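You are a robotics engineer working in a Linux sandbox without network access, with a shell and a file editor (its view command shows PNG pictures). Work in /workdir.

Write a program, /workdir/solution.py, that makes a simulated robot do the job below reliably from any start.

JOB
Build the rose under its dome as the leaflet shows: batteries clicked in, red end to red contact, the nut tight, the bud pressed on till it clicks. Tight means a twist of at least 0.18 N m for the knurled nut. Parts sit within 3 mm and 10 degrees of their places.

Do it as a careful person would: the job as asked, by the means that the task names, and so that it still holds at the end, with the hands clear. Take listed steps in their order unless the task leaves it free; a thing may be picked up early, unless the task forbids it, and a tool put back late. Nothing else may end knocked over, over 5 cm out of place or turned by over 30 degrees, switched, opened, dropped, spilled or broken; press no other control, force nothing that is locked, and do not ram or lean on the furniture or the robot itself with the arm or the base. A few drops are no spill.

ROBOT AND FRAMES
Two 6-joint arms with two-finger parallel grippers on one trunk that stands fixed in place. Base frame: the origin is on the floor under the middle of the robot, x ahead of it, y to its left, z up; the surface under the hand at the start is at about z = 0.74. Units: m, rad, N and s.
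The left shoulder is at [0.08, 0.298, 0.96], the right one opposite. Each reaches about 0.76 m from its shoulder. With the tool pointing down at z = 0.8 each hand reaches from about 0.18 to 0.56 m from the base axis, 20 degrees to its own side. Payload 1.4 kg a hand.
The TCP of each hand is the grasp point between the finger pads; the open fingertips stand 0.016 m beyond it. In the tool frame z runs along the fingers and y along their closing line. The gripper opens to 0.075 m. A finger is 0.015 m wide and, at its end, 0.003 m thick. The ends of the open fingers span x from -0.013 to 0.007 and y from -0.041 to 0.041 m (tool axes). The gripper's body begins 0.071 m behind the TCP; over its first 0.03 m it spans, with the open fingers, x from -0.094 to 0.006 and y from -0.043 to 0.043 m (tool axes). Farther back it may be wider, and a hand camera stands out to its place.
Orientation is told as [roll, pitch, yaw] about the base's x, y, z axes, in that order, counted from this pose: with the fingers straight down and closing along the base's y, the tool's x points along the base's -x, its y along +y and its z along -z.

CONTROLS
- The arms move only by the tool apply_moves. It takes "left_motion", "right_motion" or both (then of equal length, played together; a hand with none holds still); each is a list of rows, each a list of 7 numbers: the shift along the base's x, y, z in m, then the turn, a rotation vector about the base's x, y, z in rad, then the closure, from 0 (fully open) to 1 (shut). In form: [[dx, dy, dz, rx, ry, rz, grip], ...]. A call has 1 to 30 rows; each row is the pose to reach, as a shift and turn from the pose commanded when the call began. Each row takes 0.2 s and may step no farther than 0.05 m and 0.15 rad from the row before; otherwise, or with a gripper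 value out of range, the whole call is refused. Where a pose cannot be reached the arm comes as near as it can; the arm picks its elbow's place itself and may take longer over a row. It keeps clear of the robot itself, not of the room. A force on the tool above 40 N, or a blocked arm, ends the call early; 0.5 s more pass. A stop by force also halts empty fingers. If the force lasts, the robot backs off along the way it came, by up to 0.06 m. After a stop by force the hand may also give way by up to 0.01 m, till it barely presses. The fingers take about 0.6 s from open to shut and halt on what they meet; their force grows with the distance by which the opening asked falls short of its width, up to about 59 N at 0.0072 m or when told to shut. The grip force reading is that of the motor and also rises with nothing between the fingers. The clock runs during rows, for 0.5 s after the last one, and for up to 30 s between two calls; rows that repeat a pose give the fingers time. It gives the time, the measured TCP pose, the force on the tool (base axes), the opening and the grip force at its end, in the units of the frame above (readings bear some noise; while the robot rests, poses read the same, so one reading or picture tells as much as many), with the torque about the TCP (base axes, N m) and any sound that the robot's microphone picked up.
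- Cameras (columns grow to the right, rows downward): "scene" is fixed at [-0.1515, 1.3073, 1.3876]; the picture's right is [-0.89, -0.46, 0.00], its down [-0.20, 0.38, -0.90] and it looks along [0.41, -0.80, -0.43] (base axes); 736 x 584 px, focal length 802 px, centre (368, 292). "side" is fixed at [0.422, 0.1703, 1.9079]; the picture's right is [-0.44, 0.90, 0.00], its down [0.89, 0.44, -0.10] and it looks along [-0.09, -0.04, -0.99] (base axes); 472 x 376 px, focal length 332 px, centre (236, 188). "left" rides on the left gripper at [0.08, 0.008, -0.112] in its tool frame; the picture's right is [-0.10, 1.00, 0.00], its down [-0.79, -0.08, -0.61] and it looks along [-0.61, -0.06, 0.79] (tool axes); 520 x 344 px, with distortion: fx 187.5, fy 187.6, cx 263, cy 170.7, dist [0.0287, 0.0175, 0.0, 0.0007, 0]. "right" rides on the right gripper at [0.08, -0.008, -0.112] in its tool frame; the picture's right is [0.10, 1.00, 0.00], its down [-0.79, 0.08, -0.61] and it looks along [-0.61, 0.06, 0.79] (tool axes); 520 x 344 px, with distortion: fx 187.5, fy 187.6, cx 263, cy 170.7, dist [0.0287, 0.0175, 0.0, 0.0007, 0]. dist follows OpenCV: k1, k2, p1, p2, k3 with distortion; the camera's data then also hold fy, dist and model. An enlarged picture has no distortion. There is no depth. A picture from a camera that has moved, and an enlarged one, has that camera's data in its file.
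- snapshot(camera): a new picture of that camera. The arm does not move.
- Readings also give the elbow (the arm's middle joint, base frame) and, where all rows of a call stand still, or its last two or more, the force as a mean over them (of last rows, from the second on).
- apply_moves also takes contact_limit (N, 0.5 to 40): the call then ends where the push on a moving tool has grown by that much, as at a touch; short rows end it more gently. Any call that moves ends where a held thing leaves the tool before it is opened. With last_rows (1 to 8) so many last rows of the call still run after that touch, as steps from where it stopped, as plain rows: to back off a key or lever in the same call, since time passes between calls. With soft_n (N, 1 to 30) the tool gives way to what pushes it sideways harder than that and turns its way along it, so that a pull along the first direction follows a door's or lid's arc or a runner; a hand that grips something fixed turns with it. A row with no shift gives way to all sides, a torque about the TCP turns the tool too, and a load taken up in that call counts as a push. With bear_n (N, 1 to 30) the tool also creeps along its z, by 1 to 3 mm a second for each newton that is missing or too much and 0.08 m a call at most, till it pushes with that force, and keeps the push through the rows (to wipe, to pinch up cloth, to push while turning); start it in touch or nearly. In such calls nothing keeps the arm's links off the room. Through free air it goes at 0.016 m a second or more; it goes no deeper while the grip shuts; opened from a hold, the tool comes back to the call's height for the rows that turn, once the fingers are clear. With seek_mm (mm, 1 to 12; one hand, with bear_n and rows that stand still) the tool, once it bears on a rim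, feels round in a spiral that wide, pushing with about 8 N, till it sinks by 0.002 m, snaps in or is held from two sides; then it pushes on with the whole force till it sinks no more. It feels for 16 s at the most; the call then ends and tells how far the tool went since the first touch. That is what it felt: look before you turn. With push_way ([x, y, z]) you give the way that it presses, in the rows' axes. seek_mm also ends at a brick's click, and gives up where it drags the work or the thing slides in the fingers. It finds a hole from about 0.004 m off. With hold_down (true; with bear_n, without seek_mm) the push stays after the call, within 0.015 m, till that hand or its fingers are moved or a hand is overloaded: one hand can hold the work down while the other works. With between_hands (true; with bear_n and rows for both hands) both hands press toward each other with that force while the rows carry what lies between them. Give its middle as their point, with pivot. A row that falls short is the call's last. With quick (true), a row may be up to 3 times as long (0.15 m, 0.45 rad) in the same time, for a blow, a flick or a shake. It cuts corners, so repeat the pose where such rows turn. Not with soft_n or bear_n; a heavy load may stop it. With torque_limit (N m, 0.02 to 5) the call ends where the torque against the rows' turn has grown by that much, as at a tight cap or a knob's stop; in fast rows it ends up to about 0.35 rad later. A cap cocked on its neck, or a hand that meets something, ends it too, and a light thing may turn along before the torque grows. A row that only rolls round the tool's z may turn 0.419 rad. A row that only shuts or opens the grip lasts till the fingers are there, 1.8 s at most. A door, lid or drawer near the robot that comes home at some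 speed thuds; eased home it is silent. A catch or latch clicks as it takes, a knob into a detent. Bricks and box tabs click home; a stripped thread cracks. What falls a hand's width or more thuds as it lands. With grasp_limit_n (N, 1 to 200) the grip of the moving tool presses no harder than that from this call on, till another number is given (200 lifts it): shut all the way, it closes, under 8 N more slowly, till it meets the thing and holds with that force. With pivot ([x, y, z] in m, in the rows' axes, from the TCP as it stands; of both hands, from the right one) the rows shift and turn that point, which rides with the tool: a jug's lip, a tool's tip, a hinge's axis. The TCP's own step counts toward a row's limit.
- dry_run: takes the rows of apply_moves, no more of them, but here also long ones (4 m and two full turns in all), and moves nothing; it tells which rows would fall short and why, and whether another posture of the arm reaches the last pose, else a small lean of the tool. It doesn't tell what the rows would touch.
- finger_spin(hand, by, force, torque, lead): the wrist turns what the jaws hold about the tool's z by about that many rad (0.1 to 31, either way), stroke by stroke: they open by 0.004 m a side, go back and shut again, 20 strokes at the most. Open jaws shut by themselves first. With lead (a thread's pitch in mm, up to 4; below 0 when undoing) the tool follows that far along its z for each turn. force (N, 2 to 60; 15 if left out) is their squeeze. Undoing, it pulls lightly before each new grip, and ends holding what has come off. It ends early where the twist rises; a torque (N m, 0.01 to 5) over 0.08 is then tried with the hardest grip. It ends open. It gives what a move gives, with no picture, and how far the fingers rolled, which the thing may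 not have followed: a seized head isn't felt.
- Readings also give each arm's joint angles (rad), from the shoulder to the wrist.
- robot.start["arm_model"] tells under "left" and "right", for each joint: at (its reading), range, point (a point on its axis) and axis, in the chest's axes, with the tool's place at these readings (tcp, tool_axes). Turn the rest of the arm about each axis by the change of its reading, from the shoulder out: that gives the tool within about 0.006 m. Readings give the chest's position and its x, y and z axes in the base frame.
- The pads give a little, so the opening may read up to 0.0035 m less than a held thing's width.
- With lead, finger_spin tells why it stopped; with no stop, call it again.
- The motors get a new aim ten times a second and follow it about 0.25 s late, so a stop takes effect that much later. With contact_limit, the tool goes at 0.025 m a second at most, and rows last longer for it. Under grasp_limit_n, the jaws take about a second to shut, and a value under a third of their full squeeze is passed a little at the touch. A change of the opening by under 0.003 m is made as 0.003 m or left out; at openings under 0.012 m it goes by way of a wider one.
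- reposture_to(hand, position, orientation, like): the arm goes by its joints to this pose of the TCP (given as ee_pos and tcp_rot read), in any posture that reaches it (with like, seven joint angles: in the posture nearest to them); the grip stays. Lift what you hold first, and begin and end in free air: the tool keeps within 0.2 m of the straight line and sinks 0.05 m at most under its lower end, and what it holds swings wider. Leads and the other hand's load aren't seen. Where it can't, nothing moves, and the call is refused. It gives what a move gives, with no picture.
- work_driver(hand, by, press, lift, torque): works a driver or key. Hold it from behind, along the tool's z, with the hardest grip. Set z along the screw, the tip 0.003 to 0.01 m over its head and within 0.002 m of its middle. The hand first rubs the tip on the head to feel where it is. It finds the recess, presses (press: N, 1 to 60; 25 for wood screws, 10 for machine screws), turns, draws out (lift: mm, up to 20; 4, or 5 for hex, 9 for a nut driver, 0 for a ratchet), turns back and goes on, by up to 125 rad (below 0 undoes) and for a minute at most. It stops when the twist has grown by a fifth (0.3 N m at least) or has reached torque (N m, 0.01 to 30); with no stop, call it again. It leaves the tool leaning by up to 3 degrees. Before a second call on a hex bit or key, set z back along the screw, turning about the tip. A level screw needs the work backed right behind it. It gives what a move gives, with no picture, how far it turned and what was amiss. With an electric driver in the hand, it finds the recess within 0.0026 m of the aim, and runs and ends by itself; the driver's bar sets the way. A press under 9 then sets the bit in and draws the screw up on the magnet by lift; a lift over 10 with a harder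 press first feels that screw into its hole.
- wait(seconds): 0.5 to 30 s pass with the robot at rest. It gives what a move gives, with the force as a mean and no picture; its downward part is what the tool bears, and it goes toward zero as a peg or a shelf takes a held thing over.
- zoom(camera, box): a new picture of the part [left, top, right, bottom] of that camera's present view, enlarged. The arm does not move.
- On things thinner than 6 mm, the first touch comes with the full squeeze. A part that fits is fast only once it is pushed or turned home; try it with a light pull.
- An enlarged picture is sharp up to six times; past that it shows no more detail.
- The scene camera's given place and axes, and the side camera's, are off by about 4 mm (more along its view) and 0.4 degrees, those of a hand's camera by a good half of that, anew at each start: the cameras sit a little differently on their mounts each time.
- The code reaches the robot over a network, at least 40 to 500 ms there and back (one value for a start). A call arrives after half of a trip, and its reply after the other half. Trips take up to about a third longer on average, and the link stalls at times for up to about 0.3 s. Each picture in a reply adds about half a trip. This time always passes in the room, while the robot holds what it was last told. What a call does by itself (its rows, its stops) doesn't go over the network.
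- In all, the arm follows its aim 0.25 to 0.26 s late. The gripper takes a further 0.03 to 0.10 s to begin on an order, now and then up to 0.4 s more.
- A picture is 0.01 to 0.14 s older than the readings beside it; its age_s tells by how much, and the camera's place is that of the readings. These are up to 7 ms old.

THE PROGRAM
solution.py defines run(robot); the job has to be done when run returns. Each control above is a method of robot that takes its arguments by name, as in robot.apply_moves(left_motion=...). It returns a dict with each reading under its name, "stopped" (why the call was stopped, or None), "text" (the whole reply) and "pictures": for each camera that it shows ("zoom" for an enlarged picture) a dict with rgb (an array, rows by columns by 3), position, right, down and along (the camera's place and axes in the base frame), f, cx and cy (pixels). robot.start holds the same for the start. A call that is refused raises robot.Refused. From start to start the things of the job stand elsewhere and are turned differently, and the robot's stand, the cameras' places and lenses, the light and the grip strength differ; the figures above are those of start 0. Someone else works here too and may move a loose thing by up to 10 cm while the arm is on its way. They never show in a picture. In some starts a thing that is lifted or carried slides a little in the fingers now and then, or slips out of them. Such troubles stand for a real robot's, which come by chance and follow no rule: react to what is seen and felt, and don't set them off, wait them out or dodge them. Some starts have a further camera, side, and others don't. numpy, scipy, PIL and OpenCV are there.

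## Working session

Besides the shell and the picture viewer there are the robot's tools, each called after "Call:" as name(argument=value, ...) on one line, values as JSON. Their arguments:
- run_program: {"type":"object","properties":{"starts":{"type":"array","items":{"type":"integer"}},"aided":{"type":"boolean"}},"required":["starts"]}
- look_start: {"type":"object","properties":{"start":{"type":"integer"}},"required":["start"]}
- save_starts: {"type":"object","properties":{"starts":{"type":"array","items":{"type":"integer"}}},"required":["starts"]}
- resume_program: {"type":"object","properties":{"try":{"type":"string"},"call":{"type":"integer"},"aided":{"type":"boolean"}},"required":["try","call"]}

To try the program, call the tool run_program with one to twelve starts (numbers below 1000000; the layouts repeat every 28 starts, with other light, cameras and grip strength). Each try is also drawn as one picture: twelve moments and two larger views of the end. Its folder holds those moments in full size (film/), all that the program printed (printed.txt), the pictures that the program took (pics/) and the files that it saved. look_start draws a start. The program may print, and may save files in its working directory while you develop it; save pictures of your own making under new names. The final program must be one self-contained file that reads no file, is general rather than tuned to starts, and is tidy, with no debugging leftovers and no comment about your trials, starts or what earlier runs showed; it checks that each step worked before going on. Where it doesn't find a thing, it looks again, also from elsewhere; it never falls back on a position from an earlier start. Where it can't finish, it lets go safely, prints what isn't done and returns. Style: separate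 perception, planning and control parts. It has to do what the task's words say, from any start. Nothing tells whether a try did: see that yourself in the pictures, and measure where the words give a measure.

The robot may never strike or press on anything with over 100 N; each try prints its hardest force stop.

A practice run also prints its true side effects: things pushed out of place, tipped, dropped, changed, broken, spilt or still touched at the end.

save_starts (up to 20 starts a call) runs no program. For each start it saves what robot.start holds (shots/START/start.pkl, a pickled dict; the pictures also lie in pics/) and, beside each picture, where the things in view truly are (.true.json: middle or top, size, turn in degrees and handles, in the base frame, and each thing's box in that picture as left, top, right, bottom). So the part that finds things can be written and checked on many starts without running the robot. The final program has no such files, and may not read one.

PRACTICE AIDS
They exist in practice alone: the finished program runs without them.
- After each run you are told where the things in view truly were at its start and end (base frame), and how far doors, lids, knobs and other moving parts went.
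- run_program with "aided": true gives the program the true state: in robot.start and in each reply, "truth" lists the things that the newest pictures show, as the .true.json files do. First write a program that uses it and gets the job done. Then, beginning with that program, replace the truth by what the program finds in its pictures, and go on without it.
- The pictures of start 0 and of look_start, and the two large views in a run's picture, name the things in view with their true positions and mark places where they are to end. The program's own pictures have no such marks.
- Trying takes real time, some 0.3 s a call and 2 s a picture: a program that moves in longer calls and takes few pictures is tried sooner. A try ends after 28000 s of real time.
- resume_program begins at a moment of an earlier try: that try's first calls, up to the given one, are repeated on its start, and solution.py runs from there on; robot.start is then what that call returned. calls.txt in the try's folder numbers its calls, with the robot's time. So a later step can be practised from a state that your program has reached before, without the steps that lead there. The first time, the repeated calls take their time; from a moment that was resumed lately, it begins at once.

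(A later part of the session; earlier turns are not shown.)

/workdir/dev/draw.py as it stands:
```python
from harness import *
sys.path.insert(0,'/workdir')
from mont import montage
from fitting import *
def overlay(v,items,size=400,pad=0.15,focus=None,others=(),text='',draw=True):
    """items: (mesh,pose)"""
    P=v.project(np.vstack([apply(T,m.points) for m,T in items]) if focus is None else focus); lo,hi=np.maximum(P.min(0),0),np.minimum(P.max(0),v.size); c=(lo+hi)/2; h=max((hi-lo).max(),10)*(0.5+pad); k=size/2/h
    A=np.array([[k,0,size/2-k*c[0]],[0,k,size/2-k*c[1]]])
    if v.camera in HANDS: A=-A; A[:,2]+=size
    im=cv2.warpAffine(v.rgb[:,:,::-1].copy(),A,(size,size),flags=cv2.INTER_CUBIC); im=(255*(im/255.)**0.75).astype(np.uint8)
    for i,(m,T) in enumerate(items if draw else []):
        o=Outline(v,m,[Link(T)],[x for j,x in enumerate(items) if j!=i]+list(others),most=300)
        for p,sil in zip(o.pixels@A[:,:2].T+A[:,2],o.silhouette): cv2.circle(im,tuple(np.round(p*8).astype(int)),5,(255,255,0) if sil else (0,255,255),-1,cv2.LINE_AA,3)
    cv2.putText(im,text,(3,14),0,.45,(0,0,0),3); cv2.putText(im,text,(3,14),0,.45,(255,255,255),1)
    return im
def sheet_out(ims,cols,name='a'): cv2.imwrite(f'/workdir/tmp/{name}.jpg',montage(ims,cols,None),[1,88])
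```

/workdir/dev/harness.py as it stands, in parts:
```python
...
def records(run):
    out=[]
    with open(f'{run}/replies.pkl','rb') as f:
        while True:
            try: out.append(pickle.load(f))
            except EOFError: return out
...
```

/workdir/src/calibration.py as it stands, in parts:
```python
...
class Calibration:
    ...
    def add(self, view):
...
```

```bash
cd /workdir; cat src/views.py dev/harness.py dev/fake.py dev/layouts.py dev/t_plan.py; grep -n "def \|^class " src/fitting.py src/calibration.py src/geometry.py src/robotshape.py src/colours.py src/meshes.py
```

```text
from functools import cached_property
import cv2
import numpy as np
from geometry import *
from kinematics import *
from colours import *
from robotshape import *

# ----------------------------------------------------------------------------
# Pictures, and the uncertain poses that their cameras hang on.
# ----------------------------------------------------------------------------


class Link:
    """A pose that a fit may change, with what was believed of it before (in its own axes); rigid if no doubt is given."""

    def __init__(self, transform, covariance=None):
        self.pose = self.expected = transform
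        self.covariance = self.posterior = covariance

    @classmethod
    def upright(cls, transform, covariance):
        """A link whose covariance is given in the parent's axes."""
        back = np.kron(np.eye(2), transform[:3, :3].T)
        return cls(transform, back @ covariance @ back.T)


def chained(links):
    result = np.eye(4)
    for link in links:
        result = result @ link.pose
    return result


class View:
    """A picture without distortion; stances tell how the arms stood when it was taken."""

    def __init__(self, camera, picture, stances):
        self.camera, self.stances = camera, stances
        self.rgb = np.ascontiguousarray(picture["rgb"])
        self.focal = float(picture["f"])
        self.centre = np.array([picture["cx"], picture["cy"]]) - 0.5
        self.size = np.array(self.rgb.shape[1::-1])
        if picture.get("dist") is not None:
            flat = np.array([[self.focal, 0, self.centre[0]], [0, self.focal, self.centre[1]], [0, 0, 1]])
            lens = flat.copy()
            lens[1, 1] = picture.get("fy", self.focal)
            maps = cv2.initUndistortRectifyMap(lens, np.array(picture["dist"], float), None, flat,
                                               tuple(map(int, self.size)), cv2.CV_32FC1)
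            self.rgb = cv2.remap(self.rgb, *maps, cv2.INTER_CUBIC, borderMode=cv2.BORDER_REPLICATE)
        self.given = pose(picture["position"], frame(picture["along"], picture["down"]))
        self.links = [Link(self.given)]
        self.palette = None
        self.pyramid = [cv2.GaussianBlur(self.rgb, (0, 0), 0.6)]

    @property
    def pose(self):
        return chained(self.links)

    @cached_property
    def robot(self):
        return robot_shapes(self.stances)

    @cached_property
    def hidden(self):
        return self.covered(self.robot, 3)

    def forget(self):
        """Drops what was worked out from an earlier calibration."""
        for name in ("robot", "hidden"):
            self.__dict__.pop(name, None)

    def covered(self, placed, margin=0):
        """Which pixels these meshes cover, with a margin in pixels."""
        mask, back = np.zeros(self.rgb.shape[:2], np.uint8), inverse(self.pose)
        for mesh, transform in placed:
            local = apply(back @ transform, mesh.points)
            pixels = np.clip(self.pixels(local), -3e4, 3e4)
            beyond = np.packbits(np.hstack([pixels < 0, pixels > self.size, local[:, 2:] < 0.01]), axis=1)[:, 0]
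            shown = np.bitwise_and.reduce(beyond[mesh.faces], 1) == 0
            shown &= mesh.normals @ inverse(back @ transform)[:3, 3] > mesh.offsets
            for corners in np.round(pixels[mesh.faces[shown]]).astype(np.int32):
                cv2.fillConvexPoly(mask, corners, 1)
        return cv2.dilate(mask, np.ones((2 * margin + 1,) * 2, np.uint8)) > 0

    def pixels(self, local):
        """Pixels of points given in the camera's frame."""
        return local[..., :2] * (self.focal / np.maximum(local[..., 2:], 0.01)) + self.centre

    def project(self, points):
        return self.pixels(apply(inverse(self.pose), points))

    def rays(self, pixels):
        flat = (np.asarray(pixels, float) - self.centre) / self.focal
        return unit(np.concatenate([flat, np.ones_like(flat[..., :1])], -1) @ self.pose[:3, :3].T)

    def inside(self, pixels, margin=0):
        return ((pixels >= margin) & (pixels <= self.size - 1 - margin)).all(-1)

    def shows(self, points):
        """Which points lie in the picture, and not where the robot is."""
        local = apply(inverse(self.pose), points)
        pixels = self.pixels(local)
        columns, rows = np.moveaxis(np.clip(np.round(pixels), 0, self.size - 1).astype(int), -1, 0)
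        return self.inside(pixels) & (local[..., 2] > 0.03) & ~self.hidden[rows, columns]

    def pixel_slopes(self, points):
        """How the pixels of points change with the points: (..., 2, 3)."""
        local = apply(inverse(self.pose), points)
        depth = np.maximum(local[..., 2:], 0.01)
        axes = self.pose[:3, :3].T
        return (axes[:2] - (local[..., :2] / depth)[..., None] * axes[2]) * (self.focal / depth)[..., None]

    def blurred(self, step):
        """The picture, halved so often that samples this many pixels apart do not alias, and how often."""
        level = max(0, int(np.log2(step * 1.2)))
        while len(self.pyramid) <= level:
            self.pyramid.append(cv2.pyrDown(self.pyramid[-1]))
        return self.pyramid[level], level

    def sample(self, pixels, step=1.0):
        """The colours at a grid of pixels."""
        image, level = self.blurred(step)
        spots = (pixels / 2 ** level).astype(np.float32)
        return cv2.remap(image, spots[..., 0], spots[..., 1], cv2.INTER_LINEAR,
                         borderMode=cv2.BORDER_REPLICATE).astype(np.float32)
"""dev: record and replay"""
import sys; sys.path.insert(0,'/workdir/src')
import pickle,time,os,glob,cv2,traceback
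import numpy as np
np.set_printoptions(precision=4,suppress=True,linewidth=200)
import copyreg,shapes,colours
copyreg.pickle(shapes.Kind,lambda k:k.name.upper().replace(' ','_'))
copyreg.pickle(colours.Palette,lambda p:(colours.Palette,(p.tint,)))
def strip(r): return {k:({c:{a:b for a,b in p.items() if a!='rgb'} for c,p in v.items()} if k=='pictures' else v) for k,v in r.items()}
class Recorder:
    def __init__(s,robot,first=0):
        s.r=robot; s.start=robot.start; s.Refused=robot.Refused; s.n=first; s.f=open('replies.pkl','wb'); pickle.dump((first,'start',{},strip(robot.start)),s.f)
    def __getattr__(s,name):
        if name.startswith('__'): raise AttributeError(name)
        def call(**kw):
            try: r=getattr(s.r,name)(**kw)
            except s.Refused as e:
                s.n+=1; pickle.dump((s.n,name,kw,{'refused':str(e)}),s.f); s.f.flush(); raise
            s.n+=1; pickle.dump((s.n,name,kw,strip(r)),s.f); s.f.flush(); return r
        return call
def records(run):
    out=[]
    with open(f'{run}/replies.pkl','rb') as f:
        while True:
            try: out.append(pickle.load(f))
            except EOFError: return out
def path_of(run): return run if run.startswith('/') else sorted(glob.glob(f'/workdir/runs/{run}*'))[-1]
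def picture_files(run,log):
    calls=[n for n,name,kw,r in log[1:] if r.get('pictures')]
    files=sorted((f for f in glob.glob(run+'/pics/*.png') if not os.path.basename(f).startswith('000_')),key=lambda f:int(os.path.basename(f).split('_')[0]))
    if len(files)!=len(calls): print('pictures',len(files),'calls',len(calls))
    return dict(zip(calls[::-1],files[::-1]))
class End(BaseException): pass
class Replay:
    class Refused(Exception): pass
    def __init__(s,run,after=None):
        s.run=path_of(run); s.log=records(s.run); s.files=picture_files(s.run,s.log); s.i=0 if after is None else after-s.log[0][0]; s.n=s.log[s.i][0]; s.start=s.full(s.log[s.i]); s.base=s.log[0][0]
    def full(s,rec):
        n,name,kw,r=rec
        for c,p in (r.get('pictures') or {}).items():
            f=s.files.get(n,f'{s.run}/pics/000_{c}.png')
            if os.path.exists(f): r={**r,'pictures':{**r['pictures'],c:{**p,'rgb':cv2.imread(f)[:,:,::-1].copy()}}}
        return r
    def __getattr__(s,name):
        if name.startswith('__'): raise AttributeError(name)
        def call(**kw):
            s.i+=1
            if s.i>=len(s.log): raise End('end of record')
            rec=s.log[s.i]; s.n=rec[0]
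            if rec[1]!=name or rec[2].get('camera')!=kw.get('camera'): raise End(f'call {rec[0]}: recorded {rec[1]} {rec[2].get("camera")}, asked {name} {kw.get("camera")}')
            if 'refused' in rec[3]: raise s.Refused(rec[3]['refused'])
            return s.full(rec)
        return call
"""dev: a kinematic stand-in for the robot, to find slips of the pen"""
from devjob import *
import devjob
class Fake:
    class Refused(Exception): pass
    def __init__(s,H):
        s.H=H; s.n=0; s.t=0.; s.cmd={h:a.command.copy() for h,a in H.arms.items()}; s.w={h:a.width for h,a in H.arms.items()}; s.pics=0; s.start=None
    def reply(s,**k):
        s.n+=1; r={'t':s.t,'text':'','stopped':None,**k}
        for h in HANDS:
            T=s.cmd[h]; q=CHAINS[h].solve(T); assert np.isfinite(q).all(),'unreachable'
            r.update({h+'_ee_pos':T[:3,3].tolist(),h+'_tcp_rot':Rotation.from_matrix(T[:3,:3]@TOOL_DOWN).as_euler('xyz').tolist(),h+'_joint angles':np.insert(q,2,0).tolist(),h+'_width':s.w[h],h+'_grip_force':0,h+'_force':[0,0,0],h+'_torque':[0,0,0]})
        return r
    def apply_moves(s,**kw):
        for h in HANDS:
            rows=kw.get(h+'_motion')
            if rows:
                R=np.array(rows); assert len(R)<=30 and np.isfinite(R).all(); P=np.array([nudged(s.cmd[h],r[:6]) for r in np.vstack([np.zeros(7),R])])
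                k=3 if kw.get('quick') else 1
                assert np.linalg.norm(np.diff(P[:,:3,3],axis=0),axis=1).max()<=.05*k,'step'
                if turn_angles(P[1:],P[:-1]).max()>.15*k: print('turn',turn_angles(P[1:],P[:-1]).max())
                s.cmd[h]=P[-1]; s.w[h]=(1-R[-1,6])*.075 if R[-1,6]<1 else (s.w[h] if s.H.load(h) else getattr(s,'want',0)); n=len(R)
        s.t+=.2*n+.7; return s.reply()
    def reposture_to(s,**kw): return s.reply()
    def picture(s,camera):
        s.pics+=1; s.t+=.4; return {**s.P[camera],'rgb':np.full_like(s.P[camera]['rgb'],120)}
    def snapshot(s,camera): return s.reply(pictures={camera:s.picture(camera)})
    def zoom(s,camera,box): return s.reply(pictures={'zoom':s.picture(camera)})
def fake(run):
    os.makedirs('/workdir/tmp/fake/looks',exist_ok=True); os.chdir('/workdir/tmp/fake'); f=f'/workdir/tmp/lay/H{run}.pkl'
    if not os.path.exists(f):
        R=Replay(run); H=begin(R); H.rig.robot=None; pickle.dump((H,R.start['pictures']),open(f,'wb'))
    H,P=pickle.load(open(f,'rb')); F=Fake(H); F.P=P; H.rig.robot=F; STATE['rig']=H.rig; open('notes.txt','w')
    Look.agreement=lambda s,t:.9; devjob.show=lambda *a:None
    import control; control.FRICTION*=1e-3; control.FRICTION_BY_LOAD*=0; control.SAG*=0; control.SAG_BY_LOAD*=0; control.JOINT_STIFFNESS*=100
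    Insertion.snap=lambda s:True
    take=Hands.take
    def take2(s,hand,thing,grasp): s.rig.robot.want=grasp.width; return take(s,hand,thing,grasp)
    Hands.take=take2
    return H
"""cache survey results: tmp/lay/N.pkl = (bench, calibration arms, fixed)"""
from t_det import *
os.makedirs('/workdir/tmp/lay',exist_ok=True)
import bench as B
if __name__=='__main__':
  B.print=lambda *a:None
  for run in sys.argv[1:]:
    n=int(run.split('start')[1]); robot=Replay(run); cal=Calibration(); rig=Rig(robot,cal.arms); cams=Cameras(rig,cal); t=time.time(); b=first_look(rig,cams)
    pickle.dump((b,cal.arms,cal.fixed),open(f'/workdir/tmp/lay/{n%28}.pkl','wb'))
    tr=truth(n); off=b.of(BASE)[0].middle-[x for x in tr if x['name']=='dome base'][0]['centre']; off[2]=0
    print(run,'%.0fs'%(time.time()-t),'lacks',[k.name for k in (BASE,BATTERY,COVER,NUT,STEM,LEAF,CALYX,PETAL,LARGE_RING,SMALL_RING,BUD,DOME,FAR_BOARD,NEAR_BOARD,CRADLE,TRAY,LEAFLET) if b.lacks(k)])
    for t in b.things:
        c=[x for x in tr if NAMES[x['name']] is t.kind]; tilt=np.arccos(min(1,t.pose[2,2]))/DEG; yaw=np.arctan2(t.pose[1,0],t.pose[0,0])/DEG
        if c: x=min(c,key=lambda x:np.linalg.norm(x['centre']-t.middle))
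        if t.agreement<.55 or (c and (np.linalg.norm(t.middle-x['centre']-off)>.0055 or (t.kind is not BATTERY and abs(tilt-x['tilt'])>8) or (t.kind in(LEAF,PETAL,BASE) and abs(wrap(yaw-x['yaw'],360))>8))):
            print(f"   {t.kind.name} {t.agreement:.2f}",t.middle.round(3),'yaw %.0f tilt %.0f'%(yaw,tilt),(((t.middle-x['centre']-off)*1e3).round(),x['yaw'],x['tilt']) if c else '')
from harness import *
from planner import *
from leaflet import *
def tl(m): return '%s t%.0f c%.1f'%(m.hand[0].upper(),np.arccos(-m.tool[2,2])/DEG,m.cost)
def plan_layout(n,verbose=True):
    b,models,_=pickle.load(open(f'/workdir/tmp/lay/{n}.pkl','rb')); done=[]; out=[]; T=time.time()
    for step in STEPS:
        t0=time.time(); best=None
        for th in b.of(step.kind):
            if th in done: continue
            pl=Planner(models,b,th,step); m=pl.pick(th.pose)
            if m and (best is None or m.cost<best[2].cost): best=(th,pl,m)
            if m and m.cost<1.5: break
        s=''
        if best is None: th=[t for t in b.of(step.kind) if t not in done][0]; pl=Planner(models,b,th,step); s='NOPICK r=%.2f unrest %.0f'%(min(np.linalg.norm(th.middle[:2]-(.06,y)) for y in(.3,-.3)),th.kind.unrest(th.pose)/DEG)
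        else:
            th,pl,m=best
            for hop in range(3):
                s+=tl(m); held=Grasp(th.kind,m.grasp.settled,m.grasp.width,places=m.grasp.places,passes=m.grasp.passes)
                p=pl.seat(m.hand,held)
                if p: s+=' >'+tl(p)+' rel%.0f'%(p.release*1e3); break
                h=pl.handover(m.hand,held)
                if h:
                    p=pl.seat(h.hand,h.grasp); s+=' H '+tl(h)+' >'+tl(p); break
                g=pl.stage(m.hand,held)
                if not g: s+=' NOSTAGE'; break
                s+=' S '; m=pl.pick(g.part,False)
        if 'NO' in s: s+=' placeable:'+''.join(h[0] for h in HANDS if lowest(pl.places[h].least,pl.places[h].best,200))
        th.pose=b.of(BASE)[0].pose@step.seat; done.append(th)
        if verbose or 'NO' in s: print(f'  {n} {step.name:11s}{s}  ({time.time()-t0:.1f}s)',flush=True)
        out.append('?' if 'NO' in s else 'B' if ' S ' in s and ' H ' in s else 'S' if ' S ' in s else 'H' if ' H ' in s else '.')
    print(n,''.join(out),'%.0fs'%(time.time()-T),flush=True)
if __name__=='__main__':
    for n in sys.argv[1:]: plan_layout(int(n),len(sys.argv)==2)
src/fitting.py:15:def first_hits(placed, rays):
src/fitting.py:40:class Outline:
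src/fitting.py:45:    def __init__(self, view, mesh, links, others=(), most=260):
src/fitting.py:77:    def placement(self):
src/fitting.py:80:    def search(self, reach):
src/fitting.py:98:    def measure(self, width):
src/fitting.py:112:    def rows(self, width):
src/fitting.py:125:class Fit:
src/fitting.py:128:    def __init__(self, sightings, scenery=lambda view: ()):
src/fitting.py:135:    def trace(self, reach):
src/fitting.py:145:    def normal_equations(self, width):
src/fitting.py:161:    def solve(self, reaches):
src/fitting.py:175:    def agreement(self, link):
src/calibration.py:17:def triangulate(origins, rays):
src/calibration.py:25:class Calibration:
src/calibration.py:28:    def __init__(self):
src/calibration.py:34:    def tool_link(self, stance):
src/calibration.py:38:    def place(self, views):
src/calibration.py:50:    def pin(self, views):
src/calibration.py:57:    def level(self, bench):
src/calibration.py:67:    def seat_camera(self, hand, views):
src/calibration.py:80:    def add(self, view):
src/calibration.py:95:    def _match(self, a, b):
src/calibration.py:115:    def _tracks(self):
src/calibration.py:118:        def root(key):
src/calibration.py:130:    def _sightings(self):
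src/calibration.py:144:    def _cameras(self, values, blocks):
src/calibration.py:162:    def adjust(self, scales):
src/calibration.py:218:    def solve(self):
src/geometry.py:12:def unit(v):
src/geometry.py:17:def skew(v):
src/geometry.py:21:def rotation(vector):
src/geometry.py:30:def rotation_vector(matrix):
src/geometry.py:34:def pose(position=(0, 0, 0), matrix=None):
src/geometry.py:42:def turn(axis, angle):
src/geometry.py:46:def inverse(transform):
src/geometry.py:50:def apply(transform, points):
src/geometry.py:57:def shifted(transform, offset):
src/geometry.py:64:def nudged(transform, twist):
src/geometry.py:69:def difference(goal, start):
src/geometry.py:74:def wrap(angle, period=2 * np.pi):
src/geometry.py:78:def frame(z, y):
src/geometry.py:85:def adjoint(transform):
src/geometry.py:92:def spread(shift, angle):
src/geometry.py:97:def between(start, goal, count):
src/geometry.py:103:def turn_angles(first, second):
src/robotshape.py:15:def finger_rings(gap):
src/robotshape.py:35:def fingers_shape(width):
src/robotshape.py:39:def link_poses(model, joints):
src/robotshape.py:45:def robot_shapes(stances, fingers=True):
src/colours.py:22:def shades(rgb):
src/colours.py:28:class Palette:
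src/colours.py:33:    def __init__(self, tint=(0, 0)):
src/colours.py:43:    def __call__(self, rgb):
src/colours.py:48:def table_tint(pictures):
src/meshes.py:12:class Solid:
src/meshes.py:15:    def __init__(self, rings, colour, closed=False):
src/meshes.py:27:    def at(self, transform):
src/meshes.py:32:def lathe(profile, colour, around=32, closed=False, square=()):
src/meshes.py:43:def capped(rings, colour):
src/meshes.py:49:def block(low, high, colour):
src/meshes.py:54:def sheet(grid, thickness, colour):
src/meshes.py:62:class Mesh:
src/meshes.py:65:    def __init__(self, *solids):
src/meshes.py:87:    def outline(self, eye):
src/meshes.py:96:    def scatter(self, gap):
```

```bash
cd /workdir; cat dev/ed.py; sed -n 25,66p src/calibration.py; cat src/armmodel.py | sed -n 1,84p; sed -n 1,40p src/kinematics.py; sed -n 125,179p src/fitting.py; df -h /workdir | tail -1; du -sh runs
```

```text
def sub(f,*pairs):
    f='/workdir/'+f; s=open(f).read()
    for a,b in zip(pairs[::2],pairs[1::2]):
        assert s.count(a)>=1,(f,a)
        s=s.replace(a,b)
    open(f,'w').write(s)
def cut(f,a,b,new=''):
    """replace from a up to (not including) b"""
    f='/workdir/'+f; s=open(f).read(); i=s.index(a); j=s.index(b,i+1) if b else len(s); open(f,'w').write(s[:i]+new+s[j:])
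class Calibration:
    """Bundle adjustment over picture features, with the cameras tied to the arm models."""

    def __init__(self):
        self.arms = {hand: ArmModel(hand) for hand in HANDS}
        self.fixed = {}
        self.views, self.features, self.links = [], [], []
        self.points = np.zeros((0, 3))

    def tool_link(self, stance):
        slopes = stance.model.chain.jacobian(stance.true_joints)
        return Link.upright(stance.tool, (slopes * JOINT_SCATTER ** 2) @ slopes.T + spread(1.2 * MM, 3e-3))

    def place(self, views):
        """Hangs the views on their true poses as far as known; gives the tool link for each stance."""
        stances = {stance for view in views for stance in view.stances.values()}
        tools, stands = {stance: self.tool_link(stance) for stance in stances}, {}
        for view in views:
            if view.camera in HANDS:
                view.links = [tools[view.stances[view.camera]], Link(self.arms[view.camera].camera_in_tool)]
            else:
                stand = Link(nudged(view.given, self.fixed.get(view.camera, np.zeros(6))), spread(0.7 * MM, 7e-4))
                view.links = [stands.setdefault(view.camera, stand)]
        return tools

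    def pin(self, views):
        """Hangs the views rigidly on their poses as far as known."""
        self.place(views)
        for view in views:
            view.links = [Link(view.pose)]
            view.forget()

    def level(self, bench):
        """Moves the arms and cameras as one, so that what was found at this pose lies at the origin."""
        back = inverse(bench)
        for arm in self.arms.values():
            foot = pose(arm.chain.foot)
            arm.values[arm.FOOT] = difference(back @ arm.foot @ foot, foot)
        for view in {view.camera: view for view in self.views if view.camera not in HANDS}.values():
            self.fixed[view.camera] = difference(back @ nudged(view.given, self.fixed[view.camera]), view.given)
        self.points = apply(back, self.points)

import numpy as np
from geometry import *
from kinematics import *

# ----------------------------------------------------------------------------
# Where an arm truly is, given what its motors read.
# ----------------------------------------------------------------------------
JOINT_STIFFNESS = np.array([80.0, 80.0, 80.0, 10.0, 10.0, 10.0])
LINK_MASSES = np.array([1.47, 0.98, 0.47, 0.40, 0.70])
JOINT_SCATTER = np.array([1.1, 0.6, 0.6, 0.6, 0.8, 0.8]) * 1e-3


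def camera_mount(side):
    axes = np.array([[-0.0973 * side, 0.9953, 0.0], [-0.7873, -0.077 * side, -0.6117]])
    return pose([0.0796, 0.0079 * side, -0.1115], frame(np.cross(*axes), axes[1]))


class ArmModel:
    """An arm with its errors: camera seat, joint zeros, flex, play and the seat of its foot."""

    SEAT, ZERO, FLEX, PLAY, LAG, FOOT = (slice(6 * i, 6 * i + 6) for i in range(6))
    USUAL = np.r_[np.zeros(12), [0, 0.8, 1.0, 5.0, 8.0, 0], [0, 0, 0, 1.5, 1.5, 0],
                  [-300, -60, -50, -50, -100, -130], np.zeros(6)] * 1e-3
    DOUBT = np.r_[[2.5, 2.5, 4, 4, 4, 4], [20, 20, 20, 35, 30, 30], [0.01, 0.4, 0.6, 2, 4, 0.01],
                  [0.01, 0.01, 0.01, 1.5, 1.5, 0.01], [100, 40, 30, 30, 60, 60], [15, 15, 15, 15, 15, 0.01]] * 1e-3

    def __init__(self, hand):
        self.hand = hand
        self.chain = CHAINS[hand]
        self.mount = camera_mount(self.chain.side)
        self.values, self.expected, self.doubt = self.USUAL.copy(), self.USUAL.copy(), np.diag(self.DOUBT ** 2)

    @property
    def foot(self):
        shift = self.values[self.FOOT]
        return pose(self.chain.foot + shift[:3], rotation(shift[3:])) @ pose(-self.chain.foot)

    @property
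    def camera_in_tool(self):
        seat = self.values[self.SEAT]
        return self.mount @ pose(seat[:3], rotation(seat[3:]))

    def weight_torques(self, joints):
        points, axes, tool = self.chain.links(joints)
        centres = np.vstack([(points[1:5] + points[2:6]) / 2, apply(tool, [-0.044, 0, -0.09])])
        arms = centres[None] - points[:, None]
        carried = np.arange(6)[:, None] <= np.arange(1, 6)[None]
        moments = np.cross(arms, -9.81 * UP) * (LINK_MASSES * carried)[..., None]
        return (moments.sum(1) * axes).sum(1)

    def terms(self, joints, lag):
        """Matrix that turns the zero, flex, play and lag values into joint errors."""
        torque = self.weight_torques(joints)
        lag = np.clip(lag, [-0.007, -0.06, -0.06, -0.06, -0.02, -0.02], [0.007, 0.06, 0.06, 0.06, 0.02, 0.02])
        return np.hstack([np.eye(6), np.diag(torque), np.diag(np.tanh(torque / 0.03)), np.diag(lag)])

    def joint_errors(self, joints, lag):
        return self.terms(joints, lag) @ self.values[self.ZERO.start:self.LAG.stop]

    def tool(self, joints, lag):
        """True tool pose at these readings; lag is the command less the reading."""
        return self.foot @ self.chain.forward(joints + self.joint_errors(joints, lag))

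    def solve(self, tools):
        """The true joint angles for these tool poses."""
        return self.chain.solve(inverse(self.foot) @ tools)

    def forward(self, joints):
        return self.foot @ self.chain.forward(joints)

    def slack(self, joints):
        """How far both the true angles and their readings stand from the joints' ends."""
        return np.minimum(self.chain.slack(joints), self.chain.slack(joints - self.values[self.ZERO]))

    def camera(self, joints, lag):
        """True camera pose, and how it changes with the model's values and with the joints."""
        terms = self.terms(joints, lag)
        true = joints + terms @ self.values[self.ZERO.start:self.LAG.stop]
        placed = self.chain.forward(true) @ self.camera_in_tool
        by_joints = self.chain.jacobian(true, placed[:3, 3])
        by_foot = np.eye(6)
        by_foot[:3, 3:] = -skew(placed[:3, 3] - self.chain.foot)
        by_seat = np.kron(np.eye(2), placed[:3, :3])
        return self.foot @ placed, np.hstack([by_seat, by_joints @ terms, by_foot]), by_joints
import numpy as np
from scipy.spatial.transform import Rotation
from geometry import *

# ----------------------------------------------------------------------------
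# Kinematics of the two arms.
# ----------------------------------------------------------------------------
HANDS = ("left", "right")
TOOL_DOWN = np.diag([-1.0, 1.0, -1.0])
SHOULDER_HEIGHT = 0.96
UPPER_ARM, FOREARM = 0.264, np.hypot(0.245, 0.06)
FOREARM_BEND = np.arctan2(0.06, 0.245)
WRIST_LINK = 0.074
WRIST_IN_TOOL = np.array([-0.044, 0.0, -0.1663])
JOINT_LOW = np.array([-2.583, -1.536, 0.035, -1.536, 0.035, -2.059])
JOINT_HIGH = np.array([3.019, 2.059, 3.054, 1.536, 3.107, 2.059])
JOINT_HOME = np.array([0, 0, 0.5, 0.5, 0.5, 0]) * np.pi


class Chain:
    """Forward and closed-form inverse kinematics of one arm."""

    def __init__(self, hand):
        self.side = side = 1.0 if hand == "left" else -1.0
        self.foot = np.array([0.06, 0.3 * side, SHOULDER_HEIGHT])
        self.points = self.foot + np.array([[0, 0, 0], [0.02, 0, 0], [0.02, 0, 0.264], [0.265, 0, 0.324],
                                            [0.265, 0, 0.25], [0.265, 0, 0.2147]])
        self.axes = np.array([[0, 0, -side], [0, 1, 0], [0, 1, 0], [0, 1, 0], [side, 0, 0], [0, 0, side]], float)
        self.tool = pose(self.foot + [0.221, 0, 0.0837], TOOL_DOWN)
        self.twists = np.zeros((6, 4, 4))
        self.twists[:, :3, :3] = [skew(axis) for axis in self.axes]
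        self.twists[:, :3, 3] = np.cross(self.points, self.axes)

    def carried(self, joints):
        """How each link has moved from the home posture, for one posture or a stack of them."""
        angles = (np.asarray(joints) - JOINT_HOME)[..., None, None]
        moves = np.eye(4) + np.sin(angles) * self.twists + (1 - np.cos(angles)) * (self.twists @ self.twists)
        for i in range(1, 6):
            moves[..., i, :, :] = moves[..., i - 1, :, :] @ moves[..., i, :, :]
        return moves
class Fit:
    """Moves the links of bodies and cameras until the bodies' outlines lie on the pictures' edges."""

    def __init__(self, sightings, scenery=lambda view: ()):
        self.sightings, self.scenery = sightings, scenery
        self.links = list({link: None for view, _, links in sightings for link in (*view.links, *links)
                           if link.covariance is not None})
        self.blocks = {link: slice(6 * index, 6 * index + 6) for index, link in enumerate(self.links)}
        self.outlines = []

    def trace(self, reach):
        self.outlines = []
        for view, mesh, links in self.sightings:
            others = [(other, chained(chain)) for seen_in, other, chain in self.sightings
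                      if seen_in is view and (other is not mesh or chain is not links)]
            outline = Outline(view, mesh, links, others + list(self.scenery(view)))
            if len(outline.points) >= 4:
                outline.search(reach)
                self.outlines.append(outline)

    def normal_equations(self, width):
        size = 6 * len(self.links)
        information, pull = np.zeros((size, size)), np.zeros(size)
        for link, block in self.blocks.items():
            information[block, block] = np.linalg.inv(link.covariance + 1e-12 * np.eye(6))
            pull[block] = -information[block, block] @ difference(inverse(link.expected) @ link.pose, np.eye(4))
        for outline in self.outlines:
            misses, weights, columns = outline.rows(width)
            slopes = np.hstack(list(columns.values()))
            where = np.r_[tuple(self.blocks[link] for link in columns)]
            swelling = weights * outline.silhouette
            shared = slopes.T @ swelling / (swelling.sum() + (SWELLING * outline.scale) ** -2)
            information[np.ix_(where, where)] += (slopes.T * weights) @ slopes - np.outer(shared, slopes.T @ swelling)
            pull[where] += slopes.T @ (weights * misses) - shared * (swelling @ misses)
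        return information, pull

    def solve(self, reaches):
        """Searches within each of these reaches in turn."""
        for reach in reaches:
            self.trace(reach)
            for width in np.array([0.6, 0.45, 0.33, 0.25]) * reach:
                information, pull = self.normal_equations(width)
                step = np.linalg.solve(information, pull)
                for link, block in self.blocks.items():
                    link.pose = link.pose @ nudged(np.eye(4), step[block])
        self.covariance = np.linalg.inv(information)
        for link, block in self.blocks.items():
            link.posterior = self.covariance[block, block]
        return self

    def agreement(self, link):
        """Share of the silhouette points of a link's body that lie on an edge, and their number."""
        matched = np.concatenate([[]] + [outline.matched[outline.beyond != outline.colours]
                                         for outline in self.outlines if outline.links[-1] is link])
        return (matched.mean() if len(matched) else 0.0), len(matched)
/dev/vda        252G  3.0G   79G   4% /
1.3G	runs
```

```bash
cd /workdir; cat dev/t_det.py | head -20; ls runs | tr '\n' ' '; ls runs/015_start9; cat runs/015_start9/printed.txt | head -20; grep -n "" runs/015_start9/calls.txt | sed -n '1,4p;125,135p' | cut -c1-200; python3 - <<'E'
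import sys; sys.path.insert(0,'/workdir/dev')
from harness import *
S=set()
for r in glob.glob('/workdir/runs/*'):
    if os.path.exists(r+'/replies.pkl'):
        try:
            for n,name,kw,rep in records(r):
                if rep.get('stopped'): S.add(('stop',rep['stopped'][:150]))
                if rep.get('heard'): S.add(('heard',str(rep['heard'])[:100]))
                if rep.get('refused'): S.add(('ref',rep['refused'][:150]))
        except Exception as e: pass
for s in sorted(S): print(s)
E
```

```text
from draw import *
import json
from calibration import *
from control import *
from cameras import *
from survey import *
from bench import *
NAMES={'dome base':BASE,'battery cover':COVER,'rose stem':STEM,'rose leaf':LEAF,'rose calyx':CALYX,'outer petal':PETAL,'large petal ring':LARGE_RING,'small petal ring':SMALL_RING,'clear dome':DOME,'battery':BATTERY}
def truth(start):
    out={}
    for f in glob.glob(f'/workdir/shots/{start%28}/pics/*.true.json'):
        for t in json.load(open(f))['things']: out[t['name'],tuple(t['centre'])]=t
    return [t for t in out.values() if t['name'] in NAMES]
def load(run):
    robot=Replay(run); cal=Calibration(); rig=Rig(robot,cal.arms); cams=Cameras(rig,cal)
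    whole,views,fingers=survey(rig,cams); good=calibrate(cams,whole,views,fingers); cal.pin(views)
    return cal,rig,cams,views,fingers
if __name__=='__main__':
  ims=[]
  for run in sys.argv[1:]:
003_start0 004_start0 005_start0 006_start0 006_start28 007_start0 008_start0 009_start0 009_start1 009_start2 009_start4 009_start5 009_start6 011_start0 011_start1 012_start11 012_start14 012_start15 012_start3 012_start7 012_start8 013_start2 013_start8 014_start2 014_start8 015_start10 015_start12 015_start8 015_start9 016_start2 016_start8 017_start2 018_start2 019_start2 020_start2 021_start2 022_start2 023_start2 calls.txt
film
film.png
looks
pics
printed.txt
replies.pkl
solution.py
[-0.44  0.08  1.74  1.32  1.57 -0.  ] 0.21647706282544643
[-0.16  0.25  1.63  1.19  1.95 -0.71] 0.34208162645501705
[-0.67  0.37  1.51  0.92  1.13  0.76] 0.6157419987319452
[-0.44  0.42  1.43  0.6   1.57  0.  ] 0.9388346338640183
[-0.19  0.69  1.3   0.4   2.28 -1.19] 0.8299170530963247
[-0.68  0.74  1.31  0.04  0.83  1.26] 0.7954073731904081
[-0.4   0.73  1.2   0.13  1.61 -0.48] 0.7601702477508683
[-0.66  0.34  1.58  1.38  0.98 -0.77] 0.15805524200423382
[-0.44 -0.05  2.27 -0.3   1.57 -0.  ] 0.7881799946134307
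1:1 2.6 s apply_moves
2:2 3.4 s reposture_to
3:3 4.1 s reposture_to
4:4 6.3 s apply_moves
('heard', 'snap')
('stop', 'stopped in row 11 (right hand): the held thing left the tool; the commanded pose is now the measured one')
('stop', 'stopped in row 3 (right hand): the held thing left the tool; the commanded pose is now the measured one')
('stop', 'stopped in row 9 (right hand): the held thing left the tool; the commanded pose is now the measured one')
```

```bash
cd /workdir; python3 - <<'E'
import sys; sys.path.insert(0,'/workdir/dev')
from harness import *
for r in sorted(glob.glob('/workdir/runs/*')):
    if os.path.exists(r+'/replies.pkl'):
        L=records(r)
        for i,(n,name,kw,rep) in enumerate(L):
            if rep.get('stopped'):
                print(r,n,len(L),rep['stopped'][:60]); print(rep['text'][:900]); print([ (x[0],x[1],x[3].get('right_width')) for x in L[i-4:i+3]]); print(np.array(kw['right_motion'])[-1], len(kw['right_motion']))
E
tail -5 runs/015_start9/printed.txt; tail -5 runs/015_start10/printed.txt; tail -n 4 runs/015_start12/printed.txt
```

```text
/workdir/runs/018_start2 253 101 stopped in row 9 (right hand): the held thing left the tool;
t: 368.8
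left_ee_pos: [0.2487, 0.3812, 1.1645]
left_tcp_rot: [0.003, -0.808, 0.409]
left_force: [-0.3, -0.3, -0.3]
left_torque: [0.0, -0.04, -0.02]
left_width: 0.0154
left_grip_force: 0.1
left_joint angles: [-0.401, -0.548, 0.0, 1.581, 1.3, 1.58, 0.005]
left_elbow: [-0.048, 0.2541, 1.1849]
right_ee_pos: [0.4777, -0.236, 0.7983]
right_tcp_rot: [-0.005, 0.089, -0.749]
right_force: [2.6, -0.7, 1.0]
right_torque: [-0.04, 0.01, 0.0]
right_width: 0.0
right_grip_force: 7.3
right_joint angles: [0.054, 0.918, 0.0, 1.243, 1.045, 1.51, 0.799]
right_elbow: [0.2891, -0.2881, 1.12]
right joints allow a turn about the tool's z of: [1.222, -2.967]
chest position: [0.0, -0.0001, 0.9599]
chest axes: [[1.0, 0.0, 0.0], [0.0, 1.0, 0.0], [0.0, 0.0, 1.0]]
stopped in row 9 (right hand): the held thing left the tool; the commanded pose is now the measured one
[(249, 'apply_moves', 0.0467), (250, 'apply_moves', 0.0305), (251, 'apply_moves', 0.0305), (252, 'apply_moves', 0.03), (253, 'apply_moves', 0.0), (254, 'apply_moves', 0.0), (255, 'apply_moves', 0.0)]
[ 0.0042 -0.0075  0.0063 -0.0171 -0.0545 -1.0333  1.    ] 11
/workdir/runs/018_start2 266 101 stopped in row 11 (right hand): the held thing left the tool
t: 398.9
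left_ee_pos: [0.2489, 0.3808, 1.1646]
left_tcp_rot: [0.003, -0.808, 0.407]
left_force: [-0.7, 0.6, -0.4]
left_torque: [-0.03, 0.02, -0.01]
left_width: 0.0154
left_grip_force: 0.1
left_joint angles: [-0.398, -0.548, 0.0, 1.581, 1.3, 1.58, 0.005]
left_elbow: [-0.048, 0.2541, 1.1849]
right_ee_pos: [0.4753, -0.2381, 0.7977]
right_tcp_rot: [-0.007, 0.107, -0.85]
right_force: [-0.4, -1.1, 1.5]
right_torque: [0.05, -0.06, 0.04]
right_width: 0.0095
right_grip_force: 0.4
right_joint angles: [0.037, 0.902, 0.0, 1.279, 1.033, 1.494, 0.883]
right_elbow: [0.287, -0.2921, 1.124]
right joints allow a turn about the tool's z of: [1.047, -2.967]
chest position: [0.0, -0.0001, 0.9599]
chest axes: [[1.0, 0.0, 0.0], [0.0, 1.0, 0.0], [0.0, 0.0, 1.0]]
stopped in row 11 (right hand): the held thing left the tool; the commanded pose is now the measured one
[(262, 'apply_moves', 0.0475), (263, 'apply_moves', 0.0297), (264, 'apply_moves', 0.03), (265, 'apply_moves', 0.03), (266, 'apply_moves', 0.0095), (267, 'apply_moves', 0.0), (268, 'apply_moves', 0.0)]
[ 0.0028 -0.0075  0.0059 -0.0193 -0.0483 -1.0238  1.    ] 11
/workdir/runs/019_start2 314 136 stopped in row 3 (right hand): the held thing left the tool;
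t: 447.2
left_ee_pos: [0.2486, 0.381, 1.1644]
left_tcp_rot: [0.003, -0.808, 0.407]
left_force: [-0.4, 0.2, 0.4]
left_torque: [0.0, -0.01, 0.01]
left_width: 0.0154
left_grip_force: 0.1
left_joint angles: [-0.4, -0.548, 0.0, 1.581, 1.3, 1.581, 0.005]
left_elbow: [-0.048, 0.2541, 1.1849]
right_ee_pos: [0.4644, -0.2455, 0.7885]
right_tcp_rot: [0.005, 0.084, -1.625]
right_force: [0.0, -0.6, 0.0]
right_torque: [0.03, -0.04, 0.04]
right_width: 0.0
right_grip_force: 42.0
right_joint angles: [-0.007, 0.695, 0.0, 1.696, 0.742, 1.487, 1.618]
right_elbow: [0.2489, -0.301, 1.163]
right joints allow a turn about the tool's z of: [0.349, -3.84]
chest position: [0.0, -0.0001, 0.9599]
chest axes: [[1.0, 0.0, 0.0], [0.0, 1.0, 0.0], [0.0, 0.0, 1.0]]
stopped in row 3 (right hand): the held thing left the tool; the commanded pose is now the measured one
[(310, 'apply_moves', 0.0294), (311, 'apply_moves', 0.0294), (312, 'apply_moves', 0.0294), (313, 'apply_moves', 0.0292), (314, 'apply_moves', 0.0), (315, 'apply_moves', 0.0), (316, 'apply_moves', 0.0)]
[-0.0033  0.      0.0001 -0.0103  0.0026 -0.052   1.    ] 3
[-0.19  0.69  1.3   0.4   2.28 -1.19] 0.8299170530963247
[-0.68  0.74  1.31  0.04  0.83  1.26] 0.7954073731904081
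[-0.4   0.73  1.2   0.13  1.61 -0.48] 0.7601702477508683
[-0.66  0.34  1.58  1.38  0.98 -0.77] 0.15805524200423382
[-0.44 -0.05  2.27 -0.3   1.57 -0.  ] 0.7881799946134307
[-0.19  0.69  1.3   0.4   2.28 -1.19] 0.8299170530963247
[-0.68  0.74  1.31  0.04  0.83  1.26] 0.7954073731904081
[-0.4   0.73  1.2   0.13  1.61 -0.48] 0.7601702477508683
[-0.66  0.34  1.58  1.38  0.98 -0.77] 0.15805524200423382
[-0.44 -0.05  2.27 -0.3   1.57 -0.  ] 0.7881799946134307
[-0.68  0.74  1.31  0.04  0.83  1.26] 0.7954073731904081
[-0.4   0.73  1.2   0.13  1.61 -0.48] 0.7601702477508683
[-0.66  0.34  1.58  1.38  0.98 -0.77] 0.15805524200423382
[-0.44 -0.05  2.27 -0.3   1.57 -0.  ] 0.7881799946134307
```

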